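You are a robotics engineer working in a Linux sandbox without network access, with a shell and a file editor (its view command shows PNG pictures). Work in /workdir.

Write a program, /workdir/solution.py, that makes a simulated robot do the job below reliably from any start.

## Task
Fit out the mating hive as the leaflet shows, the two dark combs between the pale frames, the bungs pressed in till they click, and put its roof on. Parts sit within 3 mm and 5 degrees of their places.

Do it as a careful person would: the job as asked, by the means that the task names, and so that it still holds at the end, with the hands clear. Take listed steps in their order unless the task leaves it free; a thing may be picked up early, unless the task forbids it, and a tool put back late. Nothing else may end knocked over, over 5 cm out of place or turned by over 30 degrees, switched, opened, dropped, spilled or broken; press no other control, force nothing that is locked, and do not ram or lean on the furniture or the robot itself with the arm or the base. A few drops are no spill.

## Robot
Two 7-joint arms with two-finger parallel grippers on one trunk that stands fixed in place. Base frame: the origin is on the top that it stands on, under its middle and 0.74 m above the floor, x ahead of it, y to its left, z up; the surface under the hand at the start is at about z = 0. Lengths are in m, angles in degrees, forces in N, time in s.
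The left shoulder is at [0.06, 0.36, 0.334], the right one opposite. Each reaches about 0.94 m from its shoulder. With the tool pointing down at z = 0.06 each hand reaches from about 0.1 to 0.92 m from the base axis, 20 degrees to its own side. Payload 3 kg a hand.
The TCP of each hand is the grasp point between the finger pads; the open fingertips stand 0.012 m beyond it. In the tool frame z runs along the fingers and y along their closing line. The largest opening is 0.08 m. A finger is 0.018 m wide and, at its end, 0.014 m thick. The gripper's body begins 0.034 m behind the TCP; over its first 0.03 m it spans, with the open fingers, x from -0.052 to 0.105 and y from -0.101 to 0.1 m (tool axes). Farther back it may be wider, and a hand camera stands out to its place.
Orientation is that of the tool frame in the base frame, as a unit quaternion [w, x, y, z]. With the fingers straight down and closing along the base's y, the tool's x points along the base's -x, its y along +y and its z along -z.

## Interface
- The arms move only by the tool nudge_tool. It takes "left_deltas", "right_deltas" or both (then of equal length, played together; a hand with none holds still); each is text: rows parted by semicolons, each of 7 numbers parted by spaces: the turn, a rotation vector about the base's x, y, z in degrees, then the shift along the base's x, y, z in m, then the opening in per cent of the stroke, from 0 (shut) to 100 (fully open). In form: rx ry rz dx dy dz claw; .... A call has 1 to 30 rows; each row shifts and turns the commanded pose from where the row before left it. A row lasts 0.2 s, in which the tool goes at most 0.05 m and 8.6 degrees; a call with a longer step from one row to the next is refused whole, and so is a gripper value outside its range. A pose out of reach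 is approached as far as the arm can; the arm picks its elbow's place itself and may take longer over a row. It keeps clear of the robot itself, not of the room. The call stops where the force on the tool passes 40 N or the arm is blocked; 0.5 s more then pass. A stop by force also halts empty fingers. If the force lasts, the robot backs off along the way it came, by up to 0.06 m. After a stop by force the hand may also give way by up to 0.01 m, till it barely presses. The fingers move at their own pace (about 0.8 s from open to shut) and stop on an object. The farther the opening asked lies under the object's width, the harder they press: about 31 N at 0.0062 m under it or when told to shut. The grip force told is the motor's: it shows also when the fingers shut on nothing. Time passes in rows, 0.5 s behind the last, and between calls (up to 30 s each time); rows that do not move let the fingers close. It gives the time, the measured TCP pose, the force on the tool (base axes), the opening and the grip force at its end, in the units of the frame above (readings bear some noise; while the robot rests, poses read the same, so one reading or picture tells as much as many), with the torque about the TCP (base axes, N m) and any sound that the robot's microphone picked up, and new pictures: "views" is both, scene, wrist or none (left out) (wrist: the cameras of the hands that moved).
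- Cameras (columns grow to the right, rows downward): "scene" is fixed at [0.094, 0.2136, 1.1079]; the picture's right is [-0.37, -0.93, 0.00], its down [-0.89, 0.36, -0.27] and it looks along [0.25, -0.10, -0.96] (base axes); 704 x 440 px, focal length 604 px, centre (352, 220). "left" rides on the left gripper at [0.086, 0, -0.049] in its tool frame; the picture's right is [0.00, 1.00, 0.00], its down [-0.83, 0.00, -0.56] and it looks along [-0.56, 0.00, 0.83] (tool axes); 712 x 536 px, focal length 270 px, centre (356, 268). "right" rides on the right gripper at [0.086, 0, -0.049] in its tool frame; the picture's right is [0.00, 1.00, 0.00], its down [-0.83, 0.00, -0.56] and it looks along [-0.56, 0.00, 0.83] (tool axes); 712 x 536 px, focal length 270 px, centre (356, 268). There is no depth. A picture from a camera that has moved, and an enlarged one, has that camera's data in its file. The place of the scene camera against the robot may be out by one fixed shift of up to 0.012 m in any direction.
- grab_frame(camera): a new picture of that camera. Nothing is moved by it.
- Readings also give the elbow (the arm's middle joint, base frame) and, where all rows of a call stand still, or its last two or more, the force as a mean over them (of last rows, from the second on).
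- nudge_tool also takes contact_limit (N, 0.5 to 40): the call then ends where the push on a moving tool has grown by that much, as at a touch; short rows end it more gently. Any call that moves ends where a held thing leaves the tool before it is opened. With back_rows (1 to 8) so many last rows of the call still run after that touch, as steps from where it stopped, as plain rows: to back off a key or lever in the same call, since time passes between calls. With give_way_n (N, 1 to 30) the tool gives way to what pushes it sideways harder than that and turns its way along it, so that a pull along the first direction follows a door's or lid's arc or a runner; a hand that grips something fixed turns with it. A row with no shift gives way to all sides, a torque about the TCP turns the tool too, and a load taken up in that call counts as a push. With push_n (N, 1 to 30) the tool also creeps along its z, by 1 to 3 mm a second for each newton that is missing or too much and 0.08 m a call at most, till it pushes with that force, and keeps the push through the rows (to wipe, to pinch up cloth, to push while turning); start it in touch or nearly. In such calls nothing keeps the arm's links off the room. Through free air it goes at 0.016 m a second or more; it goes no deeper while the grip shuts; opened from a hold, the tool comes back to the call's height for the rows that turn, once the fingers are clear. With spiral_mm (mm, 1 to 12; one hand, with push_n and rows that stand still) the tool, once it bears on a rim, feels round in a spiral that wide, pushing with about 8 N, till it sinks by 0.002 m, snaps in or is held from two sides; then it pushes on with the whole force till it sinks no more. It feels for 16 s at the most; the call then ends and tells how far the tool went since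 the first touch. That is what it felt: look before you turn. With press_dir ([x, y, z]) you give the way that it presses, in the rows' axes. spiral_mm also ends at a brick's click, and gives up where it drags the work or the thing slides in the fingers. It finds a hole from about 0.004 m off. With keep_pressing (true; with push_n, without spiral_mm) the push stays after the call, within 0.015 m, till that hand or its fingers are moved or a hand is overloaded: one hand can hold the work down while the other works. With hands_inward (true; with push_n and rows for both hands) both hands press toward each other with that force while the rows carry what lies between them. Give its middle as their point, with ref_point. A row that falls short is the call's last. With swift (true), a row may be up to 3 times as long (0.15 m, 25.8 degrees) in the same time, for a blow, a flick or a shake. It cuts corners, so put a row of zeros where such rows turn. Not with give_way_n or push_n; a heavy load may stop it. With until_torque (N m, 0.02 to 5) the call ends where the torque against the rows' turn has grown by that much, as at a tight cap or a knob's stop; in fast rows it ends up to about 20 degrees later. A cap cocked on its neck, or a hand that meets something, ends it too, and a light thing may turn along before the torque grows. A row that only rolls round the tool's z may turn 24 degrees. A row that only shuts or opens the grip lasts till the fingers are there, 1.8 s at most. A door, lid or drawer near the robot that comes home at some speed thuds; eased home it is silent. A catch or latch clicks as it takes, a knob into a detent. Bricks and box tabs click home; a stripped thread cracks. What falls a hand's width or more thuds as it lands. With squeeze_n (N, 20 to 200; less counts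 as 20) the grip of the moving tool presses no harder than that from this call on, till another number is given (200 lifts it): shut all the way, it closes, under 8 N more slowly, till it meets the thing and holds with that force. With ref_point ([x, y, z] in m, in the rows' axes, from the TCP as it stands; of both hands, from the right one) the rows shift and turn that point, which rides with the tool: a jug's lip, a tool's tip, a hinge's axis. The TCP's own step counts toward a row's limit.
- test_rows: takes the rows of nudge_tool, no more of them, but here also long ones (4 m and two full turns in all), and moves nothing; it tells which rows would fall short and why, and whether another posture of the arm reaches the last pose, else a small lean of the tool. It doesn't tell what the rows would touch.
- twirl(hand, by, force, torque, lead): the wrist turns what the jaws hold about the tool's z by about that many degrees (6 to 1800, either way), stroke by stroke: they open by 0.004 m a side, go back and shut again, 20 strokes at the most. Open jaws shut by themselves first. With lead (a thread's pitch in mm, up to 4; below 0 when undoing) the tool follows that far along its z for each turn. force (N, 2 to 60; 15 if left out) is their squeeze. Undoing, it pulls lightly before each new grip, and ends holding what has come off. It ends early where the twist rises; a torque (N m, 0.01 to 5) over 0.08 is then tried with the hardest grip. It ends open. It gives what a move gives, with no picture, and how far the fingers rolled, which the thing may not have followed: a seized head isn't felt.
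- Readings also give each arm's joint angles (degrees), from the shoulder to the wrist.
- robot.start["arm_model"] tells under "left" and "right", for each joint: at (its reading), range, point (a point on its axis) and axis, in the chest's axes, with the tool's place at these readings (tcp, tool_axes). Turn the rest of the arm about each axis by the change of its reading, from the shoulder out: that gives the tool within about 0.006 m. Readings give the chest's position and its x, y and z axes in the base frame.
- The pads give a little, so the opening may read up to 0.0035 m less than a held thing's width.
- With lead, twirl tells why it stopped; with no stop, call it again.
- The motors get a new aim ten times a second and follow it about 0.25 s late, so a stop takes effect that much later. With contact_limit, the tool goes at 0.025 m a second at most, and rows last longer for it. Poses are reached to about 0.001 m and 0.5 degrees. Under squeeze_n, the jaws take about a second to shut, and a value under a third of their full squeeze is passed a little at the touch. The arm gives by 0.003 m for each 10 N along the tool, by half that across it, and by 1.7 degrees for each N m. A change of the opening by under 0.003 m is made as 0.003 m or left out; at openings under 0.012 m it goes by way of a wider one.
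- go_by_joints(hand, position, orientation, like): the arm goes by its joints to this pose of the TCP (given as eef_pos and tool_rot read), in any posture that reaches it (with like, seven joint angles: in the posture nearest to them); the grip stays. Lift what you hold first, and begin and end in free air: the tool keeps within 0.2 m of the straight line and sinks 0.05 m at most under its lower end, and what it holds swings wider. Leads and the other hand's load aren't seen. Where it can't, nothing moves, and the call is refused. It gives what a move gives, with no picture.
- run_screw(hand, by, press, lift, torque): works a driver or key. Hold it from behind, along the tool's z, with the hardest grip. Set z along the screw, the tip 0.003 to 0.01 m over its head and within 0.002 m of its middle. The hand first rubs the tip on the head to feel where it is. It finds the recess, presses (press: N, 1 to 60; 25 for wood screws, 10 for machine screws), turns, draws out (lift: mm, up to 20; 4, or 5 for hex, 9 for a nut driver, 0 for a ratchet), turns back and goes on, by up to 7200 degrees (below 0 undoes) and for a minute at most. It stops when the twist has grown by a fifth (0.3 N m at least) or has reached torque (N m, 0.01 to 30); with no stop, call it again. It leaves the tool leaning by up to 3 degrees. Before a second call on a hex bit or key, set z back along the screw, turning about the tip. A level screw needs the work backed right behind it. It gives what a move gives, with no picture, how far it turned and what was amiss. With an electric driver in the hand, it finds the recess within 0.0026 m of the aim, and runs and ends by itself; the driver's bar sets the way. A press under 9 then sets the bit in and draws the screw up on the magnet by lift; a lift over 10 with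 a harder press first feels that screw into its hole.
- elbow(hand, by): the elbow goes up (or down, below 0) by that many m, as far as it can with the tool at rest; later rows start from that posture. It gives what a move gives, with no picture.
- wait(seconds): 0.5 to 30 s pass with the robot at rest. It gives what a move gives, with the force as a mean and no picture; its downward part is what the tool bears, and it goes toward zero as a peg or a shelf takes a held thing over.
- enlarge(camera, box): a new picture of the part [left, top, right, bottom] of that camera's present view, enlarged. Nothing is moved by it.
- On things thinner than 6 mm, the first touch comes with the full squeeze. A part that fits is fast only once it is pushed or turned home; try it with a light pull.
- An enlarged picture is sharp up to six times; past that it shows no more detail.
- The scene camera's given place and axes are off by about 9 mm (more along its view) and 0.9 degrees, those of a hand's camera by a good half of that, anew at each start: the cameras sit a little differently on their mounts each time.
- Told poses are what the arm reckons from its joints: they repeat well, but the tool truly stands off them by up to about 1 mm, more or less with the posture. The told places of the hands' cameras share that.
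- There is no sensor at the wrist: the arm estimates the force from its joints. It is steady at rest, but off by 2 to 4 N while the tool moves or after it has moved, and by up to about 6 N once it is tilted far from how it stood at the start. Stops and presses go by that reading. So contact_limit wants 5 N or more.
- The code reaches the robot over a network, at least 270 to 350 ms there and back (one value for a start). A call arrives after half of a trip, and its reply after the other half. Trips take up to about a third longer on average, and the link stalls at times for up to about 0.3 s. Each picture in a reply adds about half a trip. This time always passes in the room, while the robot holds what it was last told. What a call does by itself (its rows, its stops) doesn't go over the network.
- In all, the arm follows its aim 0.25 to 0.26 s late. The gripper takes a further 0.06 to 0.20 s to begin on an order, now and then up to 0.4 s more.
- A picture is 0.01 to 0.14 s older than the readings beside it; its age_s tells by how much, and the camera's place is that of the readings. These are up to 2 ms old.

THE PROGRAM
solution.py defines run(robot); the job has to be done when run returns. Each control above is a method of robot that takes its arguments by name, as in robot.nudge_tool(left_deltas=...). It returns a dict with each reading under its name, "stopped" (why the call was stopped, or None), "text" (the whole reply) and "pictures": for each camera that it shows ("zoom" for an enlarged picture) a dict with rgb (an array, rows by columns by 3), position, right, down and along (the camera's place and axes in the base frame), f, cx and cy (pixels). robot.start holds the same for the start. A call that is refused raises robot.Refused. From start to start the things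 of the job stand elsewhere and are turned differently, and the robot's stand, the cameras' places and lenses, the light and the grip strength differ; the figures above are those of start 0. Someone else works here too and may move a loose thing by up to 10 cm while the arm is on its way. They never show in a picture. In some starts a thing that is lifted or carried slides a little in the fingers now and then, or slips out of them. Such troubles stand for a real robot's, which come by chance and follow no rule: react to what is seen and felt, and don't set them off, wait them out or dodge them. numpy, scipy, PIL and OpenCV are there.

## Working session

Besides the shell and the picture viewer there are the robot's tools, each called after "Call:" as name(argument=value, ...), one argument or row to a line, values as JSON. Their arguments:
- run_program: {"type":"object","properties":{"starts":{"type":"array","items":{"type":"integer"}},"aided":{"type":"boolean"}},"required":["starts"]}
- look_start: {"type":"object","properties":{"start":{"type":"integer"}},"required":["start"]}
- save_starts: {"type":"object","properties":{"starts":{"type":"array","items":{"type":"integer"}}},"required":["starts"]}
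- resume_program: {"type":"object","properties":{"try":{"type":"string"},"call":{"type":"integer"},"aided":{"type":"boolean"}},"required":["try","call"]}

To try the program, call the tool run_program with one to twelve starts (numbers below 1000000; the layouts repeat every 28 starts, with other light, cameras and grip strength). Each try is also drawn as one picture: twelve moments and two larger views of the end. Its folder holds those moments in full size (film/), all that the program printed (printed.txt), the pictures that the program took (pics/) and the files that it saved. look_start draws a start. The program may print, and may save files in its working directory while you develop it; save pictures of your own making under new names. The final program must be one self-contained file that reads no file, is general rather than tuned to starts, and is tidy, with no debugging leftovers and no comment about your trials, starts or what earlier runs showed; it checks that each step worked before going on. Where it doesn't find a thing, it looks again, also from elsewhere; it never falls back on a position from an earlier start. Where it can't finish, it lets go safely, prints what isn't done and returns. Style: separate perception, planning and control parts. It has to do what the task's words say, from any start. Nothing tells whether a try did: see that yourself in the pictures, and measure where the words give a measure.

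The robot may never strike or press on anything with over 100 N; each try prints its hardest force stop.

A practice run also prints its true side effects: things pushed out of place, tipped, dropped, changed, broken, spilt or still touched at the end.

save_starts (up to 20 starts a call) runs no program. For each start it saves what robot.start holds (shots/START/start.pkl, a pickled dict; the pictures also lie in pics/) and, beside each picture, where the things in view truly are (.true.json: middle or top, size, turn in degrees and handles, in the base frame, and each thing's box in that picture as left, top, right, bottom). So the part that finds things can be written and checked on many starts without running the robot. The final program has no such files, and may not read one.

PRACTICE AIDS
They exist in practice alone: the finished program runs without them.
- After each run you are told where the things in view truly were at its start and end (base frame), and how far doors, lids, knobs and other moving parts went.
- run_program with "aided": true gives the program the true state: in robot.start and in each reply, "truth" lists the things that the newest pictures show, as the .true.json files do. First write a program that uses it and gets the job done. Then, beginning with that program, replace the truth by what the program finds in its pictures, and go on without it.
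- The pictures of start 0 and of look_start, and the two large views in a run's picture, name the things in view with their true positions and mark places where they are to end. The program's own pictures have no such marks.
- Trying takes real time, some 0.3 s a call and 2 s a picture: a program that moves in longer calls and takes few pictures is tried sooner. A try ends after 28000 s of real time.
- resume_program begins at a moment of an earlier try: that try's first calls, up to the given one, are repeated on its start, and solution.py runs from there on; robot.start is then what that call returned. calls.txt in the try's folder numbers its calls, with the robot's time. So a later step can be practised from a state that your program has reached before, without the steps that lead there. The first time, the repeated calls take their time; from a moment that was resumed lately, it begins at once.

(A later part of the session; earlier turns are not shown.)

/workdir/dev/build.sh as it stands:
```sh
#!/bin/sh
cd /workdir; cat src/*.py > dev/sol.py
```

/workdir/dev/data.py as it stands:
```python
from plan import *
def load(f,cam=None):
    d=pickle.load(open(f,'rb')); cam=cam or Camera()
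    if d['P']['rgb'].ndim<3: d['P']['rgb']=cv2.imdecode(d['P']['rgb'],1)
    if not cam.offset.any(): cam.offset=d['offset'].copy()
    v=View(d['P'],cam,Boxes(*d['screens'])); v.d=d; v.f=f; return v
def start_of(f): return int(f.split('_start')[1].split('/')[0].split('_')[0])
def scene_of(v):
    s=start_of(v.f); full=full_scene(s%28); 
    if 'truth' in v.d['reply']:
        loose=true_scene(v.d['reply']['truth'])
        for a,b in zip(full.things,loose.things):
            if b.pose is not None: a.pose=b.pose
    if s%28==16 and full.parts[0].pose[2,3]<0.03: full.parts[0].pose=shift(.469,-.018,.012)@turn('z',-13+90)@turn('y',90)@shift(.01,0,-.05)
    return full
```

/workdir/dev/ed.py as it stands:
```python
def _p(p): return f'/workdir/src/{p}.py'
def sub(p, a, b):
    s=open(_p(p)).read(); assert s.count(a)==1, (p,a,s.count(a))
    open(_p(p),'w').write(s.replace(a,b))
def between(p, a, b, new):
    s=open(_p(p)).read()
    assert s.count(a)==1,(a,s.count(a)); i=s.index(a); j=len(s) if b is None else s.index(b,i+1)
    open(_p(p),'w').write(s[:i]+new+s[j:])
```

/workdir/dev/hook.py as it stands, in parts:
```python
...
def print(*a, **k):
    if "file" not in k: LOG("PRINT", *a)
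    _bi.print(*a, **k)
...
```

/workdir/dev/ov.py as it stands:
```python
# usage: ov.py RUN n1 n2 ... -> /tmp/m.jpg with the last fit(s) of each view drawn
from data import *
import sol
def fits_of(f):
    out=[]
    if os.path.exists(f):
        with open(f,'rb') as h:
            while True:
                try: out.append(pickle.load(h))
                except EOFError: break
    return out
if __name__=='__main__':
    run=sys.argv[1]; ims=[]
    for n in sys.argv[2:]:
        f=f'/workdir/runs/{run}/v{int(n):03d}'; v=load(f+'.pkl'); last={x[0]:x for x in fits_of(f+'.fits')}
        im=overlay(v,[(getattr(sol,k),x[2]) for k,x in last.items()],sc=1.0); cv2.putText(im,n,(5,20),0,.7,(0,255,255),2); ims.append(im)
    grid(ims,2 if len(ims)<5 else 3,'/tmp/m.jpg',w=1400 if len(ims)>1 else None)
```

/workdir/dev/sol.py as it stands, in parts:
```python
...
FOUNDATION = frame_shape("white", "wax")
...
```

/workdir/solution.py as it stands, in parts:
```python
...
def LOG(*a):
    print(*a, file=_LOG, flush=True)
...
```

```bash
cd /workdir && cp dev/solution_041.py dev/sol.py && time dev/py fake.py 5 13 2 | cut -c1-200; sh dev/build.sh; ls -la --time-style=full-iso dev/fake.py dev/plan.py dev/data.py dev/case.py dev/solution_041.py; sed -n '/def full_scene/,/^def /p' dev/plan.py
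```

```text
13 70s go=37 OK | 
2 53s go=39 OK | 
-rw-r--r-- 1 agent agent   1767 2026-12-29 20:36:42.778830071 +0000 dev/case.py
-rw-r--r-- 1 agent agent    769 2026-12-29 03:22:47.214916153 +0000 dev/data.py
-rw-r--r-- 1 agent agent   3170 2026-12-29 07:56:47.458418599 +0000 dev/fake.py
-rw-r--r-- 1 agent agent   4004 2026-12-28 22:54:06.640287344 +0000 dev/plan.py
-rw-r--r-- 1 agent agent 141392 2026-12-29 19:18:54.899186607 +0000 dev/solution_041.py
def full_scene(s):
    tr=truth_of(s)
    if s==5: tr.append(dict(name='mating hive',centre=[.258,-0.1,.069],yaw=-90))
    if s==14: tr.append(dict(name='entrance gate',centre=[.158,.175,.004],yaw=-45,tilt=76))
    if s==19: tr.append(dict(name='crown board',centre=[.2,-.42,.013],yaw=0,foot_top_z=[0,.026]))
    if s==20: tr.append(dict(name='cork bung',centre=[.3,.3,.012],yaw=0,foot_top_z=[0,.023]))
    return true_scene(tr)
def desc(t): return f"{t.hand.name[0]} {t.cost:.1f} t{round(tilt_of(t.pick.contact))}"+(f" m{t.meeting.arrive.cost+t.meeting.leave.cost:.1f}" if t.meeting else '')
real	1m13.386s
user	1m42.229s
sys	0m0.478s
```

```bash
cd /workdir && sed -n '/^class Thing/,/def middle/p' src/b_things.py; grep -n "Thing(" src/*.py; diff dev/solution_041.py dev/sol.py | grep -c '^[<>]'
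```

```text
class Thing:
    name: str
    shape: Shape
    holds: list = ()
    seat: np.ndarray = None  # its place in the hive's frame
    stops: tuple = ()  # heights over the seat (mm) just before it enters something narrow
    lays: list = ()  # the ways in which it can be set on the bare table
    pads: list = ()  # points (mm) over which the fingertips can press to slide it on the table
    rim: list = ()  # for a plate, holds on its very top and bottom edge
    finger_floor: float = 0.0  # the height in the hive (mm) under which there is no room for the fingers beside it
    slack: float = 4.3  # how far (mm) over its seat a touch counts as having arrived
    standoff: float = 0.0  # how far (mm) it keeps off the hive's front wall down to its first stop
    pose: np.ndarray = None  # None while it is in a hand or isn't found
    lost_at: np.ndarray = None  # the point where it was when it went missing
    clicked: bool = False

    @property
    def boxes(self):
        return self.shape.boxes.at(self.pose)

    @property
    def middle(self):
src/b_things.py:358:    return Thing("gate", GATE, holds, seat_at(-84.2, 0, 12), (66,), [rest.pose for rest in GATE.rests],
src/b_things.py:369:    return Thing("excluder", EXCLUDER, holds, seat_at(0, GROOVE, 12), (131,), pads=pads, rim=rim)
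src/b_things.py:379:    return Thing("feeder", FEEDER, holds, seat_at(0, -79, 12), (131,), [np.eye(4)], [(0, 0, 52), (0, 0, 90)])
src/b_things.py:390:    return Thing(name, shape, holds, seat_at(0, notch, 24), (123, 28), lays, pads, 126 if shape is FOUNDATION else 0)
src/b_things.py:395:    return Thing("crown board", CROWN, [Hold((0, 0, 16), X, 14, 7, 24, fits=True)], seat_at(0, 0, 125), (22,),
src/b_things.py:402:    return Thing(name, BUNG, holds, seat_at(0, hole, 124), (25,), [np.eye(4)], [(0, 0, 15)], slack=10)
src/b_things.py:407:    return Thing("roof", ROOF, holds, seat_at(0, 0, 121), (40,), [np.eye(4)], [(0, 0, 54)])
src/b_things.py:429:        self.hive, self.rack, self.leaflet = Thing("hive", HIVE), Thing("rack", RACK), Thing("leaflet", LEAFLET)
85
```

```bash
cd /workdir && cat > dev/e1.py <<'EOF'
from ed import *
sub('b_things', '''(123, 28), lays, pads, 126 if shape is FOUNDATION else 0)''', '''(123, 28), lays, pads,
                 finger_floor=126 if shape is FOUNDATION else 0)''')
EOF
dev/py e1.py; sh dev/build.sh; cat dev/case.py dev/why.py | head -70; dev/py ov.py 044_start1063 43 45 47 56
```

```text
# case.py RUN/START:call ... -> plan from a saved state
from fake import *
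import glob
def case(a):
    r,n=a.split(':'); d=glob.glob(f'/workdir/runs/{r.split("/")[0]}_start{r.split("/")[1]}')[0]
    st=pickle.load(open(f'{d}/state_{int(n):04d}.pkl','rb')); sc=Scene(); by={t.name:t for t in sc.things}
    for k,p in st['poses'].items(): by[k].pose=p
    for k,p in st['seats'].items():
        if k in by: by[k].seat=p
    sc.centre,sc.fitted=st['centre'],[by[k] for k in st['fitted']]
    j=make_job(sc)
    for h,held in zip(j.hands,st['held']):
        h.q=np.array(st['reply'][h.name+'_joint angles']); h.aim=h.tool
        if held:
            h.load=by[held[0]]; h.grasp=Grasp([*h.load.holds,*[r[0] for r in h.load.rim]][min(held[1],len(h.load.holds)+len(h.load.rim)-1)],held[2],0); h.w=h.grasp.hold.width*MM
    return j,by[st['part']]
def show(T): return f"{(T[:3,3]*1000).round()} up {T[2,:3].round(2)}"
def tell(thing,p):
    if isinstance(p,Slide): return f"slide {thing.name} {p.hand.name} cost {p.cost:.1f} by {((apply(p.motion,thing.middle)-thing.middle)*1000).round()} turn {rotation_between(np.eye(4),p.motion)[2]:.0f}"
    if not isinstance(p,Transfer): return f"{type(p).__name__} {thing.name} {p.hand.name} cost {p.cost:.1f}"
    return f"{'fit' if p.final else 'relay'} {thing.name} {p.hand.name} cost {p.cost:.1f} {p.grasp.hold.point} w{p.grasp.hold.width} {'MEET' if p.meeting else ''} {'' if p.final else show(p.target)}"
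def one_case(a):
    j,part=case(a); t0=time.time()
    try: r=tell(*j.planner.next_move(part))
    except Trouble as e: r='NOWAY'
    return f"{a} {part.name}: {r} {time.time()-t0:.0f}s"
if __name__=='__main__':
    from multiprocessing import Pool
    for r in Pool(2).imap(one_case,sys.argv[1:]): print(r,flush=True)
from plan import *
def why(P,hand,contact,rise,opening,obst,rest):
    poses=[contact]+line(contact,raised(contact,rise),step=.025)
    f=finger_boxes(opening).along(poses).clearance(obst); p=PALM.along(poses).clearance(obst)
    s=f'f{f*1e3:.0f} p{p*1e3:.0f}'
    if f<0 or p<.002: return s+' X'
    J=hand.arm.postures(contact)
    if not len(J): return s+' noIK'
    J=J[np.argsort(hand.arm.strain(J))][:200:4]
    paths=hand.arm.follow(J,poses); st=hand.arm.strain(paths).max(1); o=np.argsort(st)
    rooms=np.array([P.arm_clearance(hand,paths[i],hand_boxes(opening),obst,rest) for i in o[:25]])
    ok=np.nonzero(rooms>.008)[0]; k=ok[0] if len(ok) else rooms.argmax()
    return s+f' best {st[o[0]]:.1f}/r{rooms[0]*1e3:.0f}; st{st[o[k]]:.1f} r{rooms[k]*1e3:.0f} q{paths[o[k],0].round().astype(int).tolist()}'
if __name__=='__main__':
    s=int(sys.argv[1]); name=sys.argv[2]; hs=sys.argv[3]
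    sc=full_scene(s); hands=[FakeHand(h) for h in HANDS]; P=Planner(sc,hands)
    for p in sc.parts:
        if p.name.startswith(name): break
        p.pose=sc.seats(p)[0]
    for h in hands:
        if h.name[0] not in hs: continue
        R=list(P.rests(P.other(h))); rest=R[0]; ob=sc.obstacles([p])
        if len(sys.argv)>4:
            for i,r in enumerate(R):
              for g in grasps([KNOB],sc.seats(p)[0],(0,-8,8)):
                c=sc.seats(p)[0]@g.tool; print(h.name,i,'cam',g.tool[0,0].round(),round(tilt_of(c)),why(P,h,c,.07,.02,ob,r))
            continue
        for g in grasps(p.holds[:1],p.pose,(0,15,-15,30,-30,45,-45)):
            c=p.pose@g.tool; w=why(P,h,c,.27-c[2,3],g.opening,ob,rest)
            print(h.name[0],f'yaw{heading(-c[:,0]):.0f} t{tilt_of(c):.0f} PICK',w)
            if 'X' in w or 'noIK' in w: continue
            for T in sc.seats(p): c=T@g.tool; print('       place',why(P,h,c,.27-c[2,3],g.hold.width*MM,ob,rest))
```

View /tmp/m.jpg

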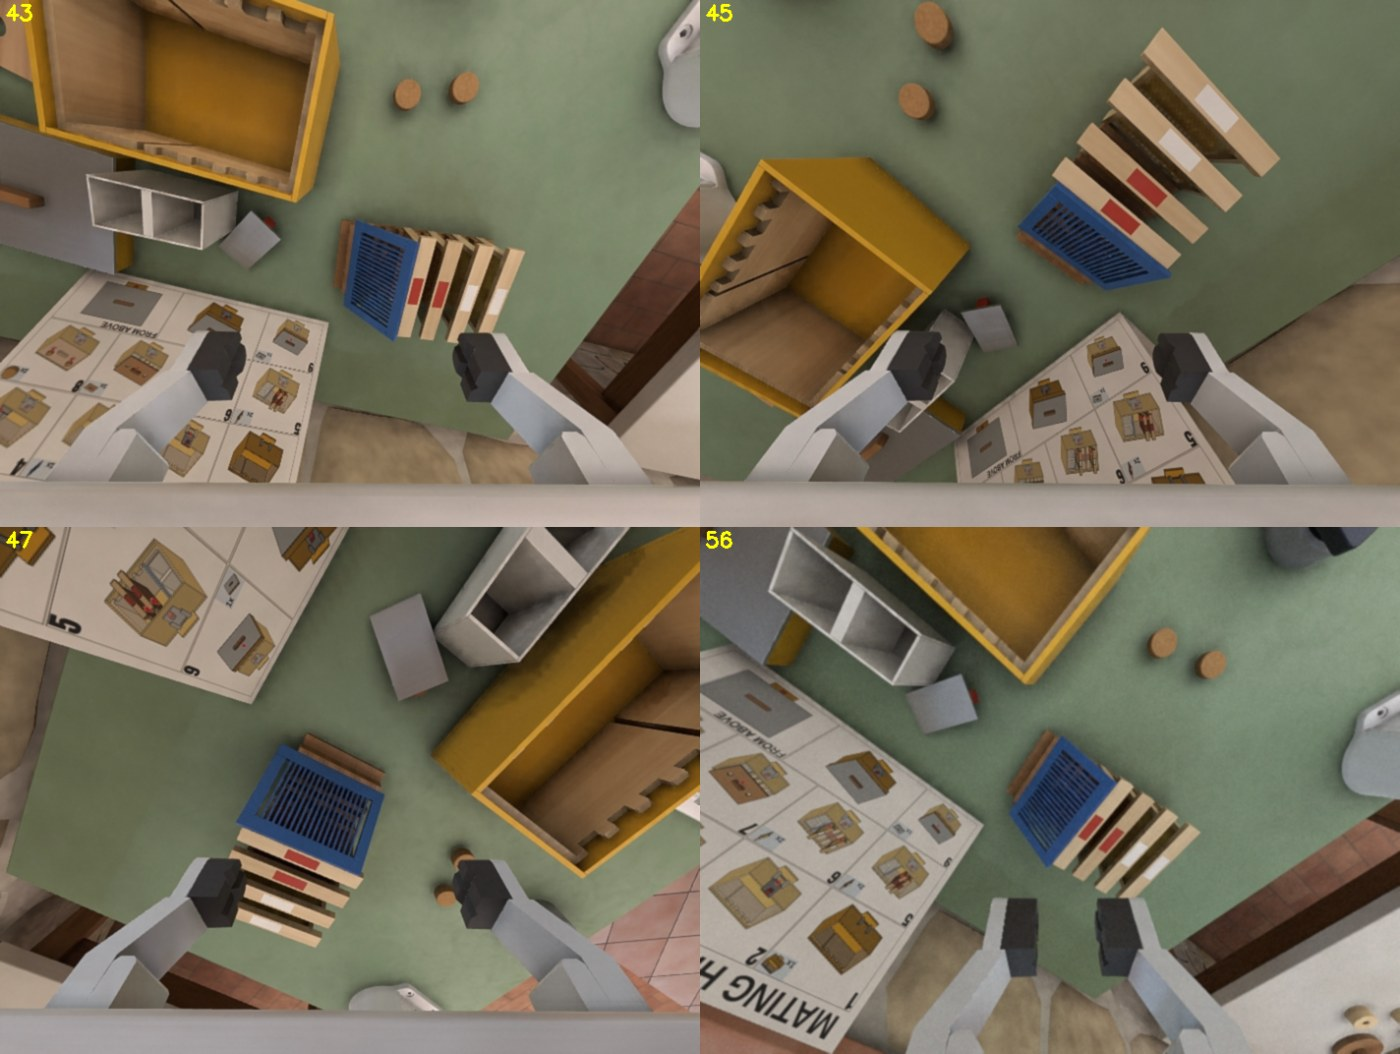

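```bash
cd /workdir && sed -i 's/\*\[r\[0\] for r in h.load.rim\]/*h.load.rim/' dev/case.py; (nohup dev/py fake.py 5 > /tmp/fake5.txt 2>&1 &) ; sed -n '/^class Scene/,/def twins/p' src/b_things.py | head -60
```

```text
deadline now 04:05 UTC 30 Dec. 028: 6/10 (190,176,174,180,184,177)
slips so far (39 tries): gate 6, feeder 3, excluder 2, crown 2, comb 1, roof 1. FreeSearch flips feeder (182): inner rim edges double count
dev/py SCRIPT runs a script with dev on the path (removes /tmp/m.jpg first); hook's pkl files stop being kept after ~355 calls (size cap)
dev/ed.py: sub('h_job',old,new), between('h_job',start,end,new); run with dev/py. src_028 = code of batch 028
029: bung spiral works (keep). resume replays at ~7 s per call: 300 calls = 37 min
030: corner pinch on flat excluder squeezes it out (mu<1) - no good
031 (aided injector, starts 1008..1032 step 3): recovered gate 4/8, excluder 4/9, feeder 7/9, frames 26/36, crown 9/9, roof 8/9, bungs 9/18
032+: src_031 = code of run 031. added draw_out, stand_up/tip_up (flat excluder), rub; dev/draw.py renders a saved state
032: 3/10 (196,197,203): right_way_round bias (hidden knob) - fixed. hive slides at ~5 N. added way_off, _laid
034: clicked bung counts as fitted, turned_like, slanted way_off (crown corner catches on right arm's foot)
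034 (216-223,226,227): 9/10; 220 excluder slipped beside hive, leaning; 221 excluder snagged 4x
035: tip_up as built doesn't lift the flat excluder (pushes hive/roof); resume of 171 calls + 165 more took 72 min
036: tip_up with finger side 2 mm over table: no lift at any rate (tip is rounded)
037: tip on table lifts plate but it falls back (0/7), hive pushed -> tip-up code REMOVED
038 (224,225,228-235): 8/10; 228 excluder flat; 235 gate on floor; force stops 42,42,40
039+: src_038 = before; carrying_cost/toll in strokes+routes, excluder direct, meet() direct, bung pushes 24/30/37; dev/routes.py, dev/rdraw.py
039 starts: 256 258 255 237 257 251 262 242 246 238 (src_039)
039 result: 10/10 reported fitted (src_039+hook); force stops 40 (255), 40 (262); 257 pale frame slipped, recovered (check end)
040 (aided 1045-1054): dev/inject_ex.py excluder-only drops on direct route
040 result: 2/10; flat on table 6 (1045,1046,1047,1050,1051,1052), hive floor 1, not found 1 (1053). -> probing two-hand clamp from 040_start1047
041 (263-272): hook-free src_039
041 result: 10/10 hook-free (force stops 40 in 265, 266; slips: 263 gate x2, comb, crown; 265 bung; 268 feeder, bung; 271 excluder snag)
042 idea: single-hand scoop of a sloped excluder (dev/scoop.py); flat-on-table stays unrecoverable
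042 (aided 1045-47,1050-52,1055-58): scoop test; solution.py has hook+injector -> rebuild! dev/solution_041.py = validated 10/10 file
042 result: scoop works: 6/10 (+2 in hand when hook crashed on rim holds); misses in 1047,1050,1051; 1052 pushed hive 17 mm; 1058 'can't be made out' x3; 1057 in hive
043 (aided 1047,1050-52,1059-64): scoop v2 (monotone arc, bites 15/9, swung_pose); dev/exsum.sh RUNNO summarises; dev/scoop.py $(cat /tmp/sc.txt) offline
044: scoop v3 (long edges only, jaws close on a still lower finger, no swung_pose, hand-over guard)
class Scene:
    """Where the things are, as far as they have been seen."""

    TABLE = Boxes.of([(-400, 1400, -1400, 1400, -100, 0)])
    POST = Boxes.join([Boxes.of([(-100, 60, -55, 55, 0, 80), (-100, 90, -30, 30, 80, 130)]),
                       Boxes.of([(-25, 25, -22, 22, 0, 1000)]).at(shift(-0.005, 0, 0.12) @ turn("y", -10))])
    FEET = Boxes.of([(-100, 135, y - 60, y + 60, 0, 140) for y in (-360, 360)]
                    + [(-100, 90, y - 95, y + 95, 0, 50) for y in (-360, 360)])
    UNSEEN = Boxes.of([(150, 900, -800, 800, 0, 170), (620, 900, -800, 800, 0, 270)])
    WALLS = Boxes.of([(-900, 900, -1100, -880, 0, 1200), (500, 700, -1000, 1000, 0, 250)])

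    def __init__(self):
        self.hive, self.rack, self.leaflet = Thing("hive", HIVE), Thing("rack", RACK), Thing("leaflet", LEAFLET)
        self.parts = job_parts()
        self.gate, self.excluder, self.feeder, *frames, self.crown, first_bung, second_bung, self.roof = self.parts
        self.things = [self.hive, self.leaflet, self.roof, self.excluder, *frames, self.rack, self.crown, self.feeder,
                       first_bung, second_bung, self.gate]  # the plainest first, since they hide the others
        self.fitted = []
        self.centre = None  # where the hive stood at first, in the middle of the table

    def work_area(self):
        return (0.08, self.centre[1] - 0.68), (self.centre[0] + 0.47, self.centre[1] + 0.68)

    def set_pose(self, thing, pose):
        """Nothing reaches into the table, and the hive takes the parts in it along."""
        if pose is None:
            return thing.lose()
        pose = raised(thing.shape.right_way_up(pose), -min(thing.shape.screens.at(pose).corners()[:, 2].min(), 0))
        for part in self.fitted if thing is self.hive else ():
            part.pose = pose @ part.seat
        thing.pose = pose

    def known(self, without=()):
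        return [thing for thing in self.things if thing.pose is not None and thing not in without]

    def obstacles(self, without=(), table=True):
        walls = self.WALLS.at(shift(0.35, 0.2) if self.centre is None else shift(*self.centre))
        fixed = [self.POST, self.FEET, walls] + [self.TABLE] * table + [self.UNSEEN] * (self.leaflet.pose is None)
        return Boxes.join(fixed + [thing.boxes for thing in self.known(without)])

    def screens(self, without=()):
        """What can hide a thing from a camera."""
        return Boxes.join(thing.shape.bulk.at(thing.pose) for thing in self.known(without))

    def solids(self, without=()):
        """What nothing can reach into."""
        return Boxes.join([self.TABLE] + [thing.shape.screens.at(thing.pose) for thing in self.known(without)])

    def paint(self, without=()):
        """The boxes of the table and of the things whose colours are known, and their materials."""
        things = self.known([*without, self.leaflet])
        table = Boxes.of([(-70, self.centre[0] / MM + 500, -690, 690, -100, 0)]).at(shift(y=self.centre[1]))
        return (Boxes.join([table] + [thing.shape.paint[0].at(thing.pose) for thing in things]),
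                ["table"] + [material for thing in things for material in thing.shape.paint[1]])

    def pits(self, load):
        """The spaces over the things into which a load, if there is one, must not fall."""
        things = [self.hive] * bool(load and load.may_sink) + [self.rack, self.feeder] * (load is self.gate)
        spans = [(thing.pose, thing.shape.extent[1] / MM + 25) for thing in things if thing.upright]
        return Boxes.join(Boxes.of([(-x, x, -y, y, 0, 2000)]).at(pose) for pose, (x, y, _) in spans)
```

```bash
cd /workdir && cat > /tmp/unused.py <<'EOF'
import ast,re,sys
src=open('/workdir/dev/sol.py').read(); t=ast.parse(src)
names=set()
for n in ast.walk(t):
    if isinstance(n,(ast.FunctionDef,ast.ClassDef)): names.add(n.name)
    if isinstance(n,(ast.Import,ast.ImportFrom)): names|={(a.asname or a.name).split('.')[0] for a in n.names}
for n in t.body+[m for c in t.body if isinstance(c,ast.ClassDef) for m in c.body]:
    if isinstance(n,ast.Assign): names|={x.id for tg in n.targets for x in ast.walk(tg) if isinstance(x,ast.Name)}
    if isinstance(n,ast.AnnAssign): names.add(n.target.id)
print([n for n in names if len(re.findall(r'\b'+n+r'\b',src))<2 and not n.startswith('__')])
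for f in ast.walk(t):
    if isinstance(f,ast.FunctionDef):
        st={x.id for x in ast.walk(f) if isinstance(x,ast.Name) and isinstance(x.ctx,ast.Store)}; ld={x.id for x in ast.walk(f) if isinstance(x,ast.Name) and isinstance(x.ctx,ast.Load)}
        u=st-ld-{'_'}
        if u: print(f.name,u)
print(max(map(len,src.split('\n'))), src.count('\n'))
EOF
python3 /tmp/unused.py; diff dev/solution_041.py dev/sol.py; sed -n 1,32p dev/sol.py; sleep 420; cut -c1-150 /tmp/fake5.txt
```

```text
[]
120 2828
70a71,75
> def hinged(point, axis, degrees):
>     """A turn about a line."""
>     return shift(*point) @ from_twist(np.r_[0, 0, 0, np.radians(degrees) * axis]) @ shift(*-point)
> 
> 
367,368c372,373
<         axes = "xyz" if self.symmetry == 1 else "x"
<         return [pose @ shift(*self.middle) @ turn(axis, 180) @ shift(*-self.middle) for axis in axes]
---
>         axes = (X, Y, Z) if self.symmetry == 1 else () if self is EXCLUDER else (X,)
>         return [pose @ hinged(self.middle, axis, 180) for axis in axes]
377c382
<         return self.half_turns(pose)[0] if self is EXCLUDER and pose[2, 2] < -0.3 else pose
---
>         return pose @ hinged(self.middle, X, 180) if self is EXCLUDER and pose[2, 2] < -0.1 else pose
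527a533
>     rim: list = ()  # for a plate, holds on its very top and bottom edge
584c590,592
<     return Thing("excluder", EXCLUDER, holds, seat_at(0, GROOVE, 12), (131,), pads=pads)
---
>     rim = [Hold((x, 0, z), Y, 6, depth, 72, abs(x) / 25 + (15 - depth) / 3, z > 0 and abs(x) < 30,
>                 (0, 15, -15, 30, -30)) for x, z, depth in itertools.product(range(-60, 61, 20), (0, 112), (15, 9))]
>     return Thing("excluder", EXCLUDER, holds, seat_at(0, GROOVE, 12), (131,), pads=pads, rim=rim)
605c613,614
<     return Thing(name, shape, holds, seat_at(0, notch, 24), (123, 28), lays, pads, 126 if shape is FOUNDATION else 0)
---
>     return Thing(name, shape, holds, seat_at(0, notch, 24), (123, 28), lays, pads,
>                  finger_floor=126 if shape is FOUNDATION else 0)
1460a1470
>     scoop: list = ()  # the tool's poses in the base frame that first tilt the thing into the jaws, if it takes that
1561a1572,1596
> def toward_lower_finger(tool, distance):
>     return tool @ shift(y=-np.sign(tool[2, 1]) * distance)
> 
> 
> def scoops(plate, obstacles):
>     """Grasps for a plate with air under its rim: one finger gets under it and tilts the plate about its far edge.
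> 
>     The finger presses inward as it rises, so that the plate's edge can't slide off it.
>     """
>     up = plate.pose[:3, 1] * np.sign(plate.pose[2, 1])
>     for hold, slope in itertools.product(plate.rim, (46, 54, 62, 69)):
>         edge = apply(plate.pose, np.array(hold.point) * MM) - 3 * MM * up
>         across = 2 * (plate.shape.middle[2] - hold.point[2] * MM) * plate.pose[:3, 2]
>         inward = unit(across)
>         tilting = partial(hinged, edge + across, np.cross(up, inward))
>         angle = slope + np.degrees(np.arctan2(inward[2], up[2]))
>         tilted = tilting(angle)
>         offsets = [apply(tilting(share * (angle - 4) - 1.5), edge + (4 * (share > 0) + 8 * share) * MM * inward)
>                    - apply(tilted, edge - hold.spare / 2 * MM * up) for share in np.linspace(0, 1, 9)]
>         for grasp in grasps([hold], tilted @ plate.pose):
>             way = [shift(*offset) @ tilted @ plate.pose @ grasp.tool for offset in offsets]
>             if hand_boxes(grasp.opening).at(way[0]).clearance(obstacles) > 0:
>                 yield replace(grasp, cost=grasp.cost + ((slope - 46) / 14) ** 2, scoop=way)
> 
> 
1796a1832,1833
>         if grasp.scoop:
>             return self.pick_by_scoop(hand, thing, grasp)
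1806a1844,1854
>     def pick_by_scoop(self, hand, thing, grasp):
>         """The stroke to where a scoop begins, if the arm can go on through the scoop and lift the thing."""
>         way = [grasp.scoop[0], grasp.scoop[0] @ shift(z=-0.045)]
>         if hand_boxes(grasp.opening).along(line(*way, step=0.009)).clearance(thing.boxes) < 0.5 * MM:
>             return None
>         way.append(raised(way[-1], 0.1))
>         end = toward_lower_finger(grasp.scoop[-1], 0.03)
>         whole = [raised(end, 0.08), end, *grasp.scoop[:0:-1], *way]
>         stroke = self.stroke(hand, whole, grasp.opening, self.scene.obstacles([thing]))
>         return stroke and replace(stroke, way=way)
> 
1825a1874,1878
>     def scoopers(self, part):
>         """Transfers that so far have only a hand and a grasp that begins with a scoop."""
>         options = sorted(scoops(part, self.scene.obstacles()), key=lambda grasp: grasp.cost)[:80]
>         return [Transfer(hand, grasp, grasp.cost) for grasp in options for hand in self.hands]
> 
1860c1913
<         plans = held or self.openers(part)
---
>         plans = held or self.openers(part) or self.scoopers(part)
2475a2529,2538
>     def scoop(self, hand, thing, grasp):
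>         """Tilt a plate up until it lies along the finger under its edge, and bring the other finger near to that."""
>         moved = hand.aim @ inverse(grasp.scoop[0])
>         if hand.feel([moved @ pose for pose in grasp.scoop[1:]], 15.0):
>             raise Trouble(f"the {thing.name} doesn't tilt up")
>         while hand.opening > 0.02:
>             hand.opening -= 0.015
>             hand.move(toward_lower_finger(hand.aim, 0.0075))
>         hand.stroke = replace(hand.stroke, way=[hand.aim, raised(hand.aim, 0.08)])
> 
2477,2478c2540,2541
<         hand = plan.hand
<         hand.set_opening(plan.grasp.opening)
---
>         hand, grasp = plan.hand, plan.grasp
>         hand.set_opening(grasp.opening)
2485c2548,2550
<         hand.grip(thing, replace(plan.grasp, tool=inverse(thing.pose) @ hand.tool))
---
>         if grasp.scoop:
>             self.scoop(hand, thing, grasp)
>         hand.grip(thing, grasp if grasp.scoop else replace(grasp, tool=inverse(thing.pose) @ hand.tool))
2505c2570,2573
<             taker.move(pose @ meeting.grasp.tool @ shift(z=-standoff))
---
>             goal = pose @ meeting.grasp.tool
>             if taker.body.at(goal).clearance(hand_boxes(giver.width).at(giver.tool)) < -2 * MM:
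>                 raise Trouble(f"the {thing.name} has shifted so far that the hands would touch")
>             taker.move(goal @ shift(z=-standoff))
"""Fit out the mating hive in the leaflet's order.

The file has five parts: geometry, the things of the job, perception, planning and control.
Poses are 4 x 4 matrices in the base frame; lengths are in m and angles in degrees.
"""
import heapq
import itertools
from contextlib import contextmanager
from dataclasses import dataclass, field, replace
from functools import cached_property, lru_cache, partial

import cv2
import numpy as np
from scipy.optimize import least_squares
from scipy.spatial import KDTree
from scipy.spatial.transform import Rotation

MM = 0.001
HANDS = ("left", "right")
X, Y, Z = np.eye(3)


class Trouble(Exception):
    """A step did not work as planned."""


class OutOfReach(Trouble):
    """An arm can't get where it was to go."""


class Slip(Trouble):
    """A thing has slipped out of a hand."""
0 103s go=43 OK | 
1 102s go=38 OK | 
2 61s go=39 OK | 
3 83s go=38 OK | 
4 116s go=42 OK | 
5 263s go=46 OK | 
6 69s go=37 OK | 
7 87s go=42 OK | 
```

```bash
cd /workdir && for i in $(seq 1 57); do pgrep -f fake.py >/dev/null || break; sleep 10; done; cut -c1-150 /tmp/fake5.txt | tail -21
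```

```text
7 87s go=42 OK | 
8 56s go=42 OK | 
9 71s go=48 OK | 
10 63s go=45 OK | 
11 44s go=41 OK | 
12 38s go=37 OK | 
13 42s go=37 OK | 
14 72s go=44 OK | 
15 70s go=43 OK | 
16 56s go=42 OK | 
17 42s go=35 OK | 
18 45s go=39 OK | 
19 57s go=42 OK | 
20 46s go=42 OK | 
21 44s go=40 OK | 
22 68s go=50 OK | 
23 42s go=38 OK | 
24 51s go=43 OK | 
25 43s go=35 OK | 
26 53s go=40 OK | 
27 161s go=45 OK | 
```

```bash
cd /workdir && cat src/*.py > solution.py && cp solution.py dev/solution_045.py && rm -rf src_044 && cp -r src src_045 && grep -c "LOG\|pickle\|open(\|truth" solution.py; python3 -c "import ast;ast.parse(open('solution.py').read())"
```

```text
0
```

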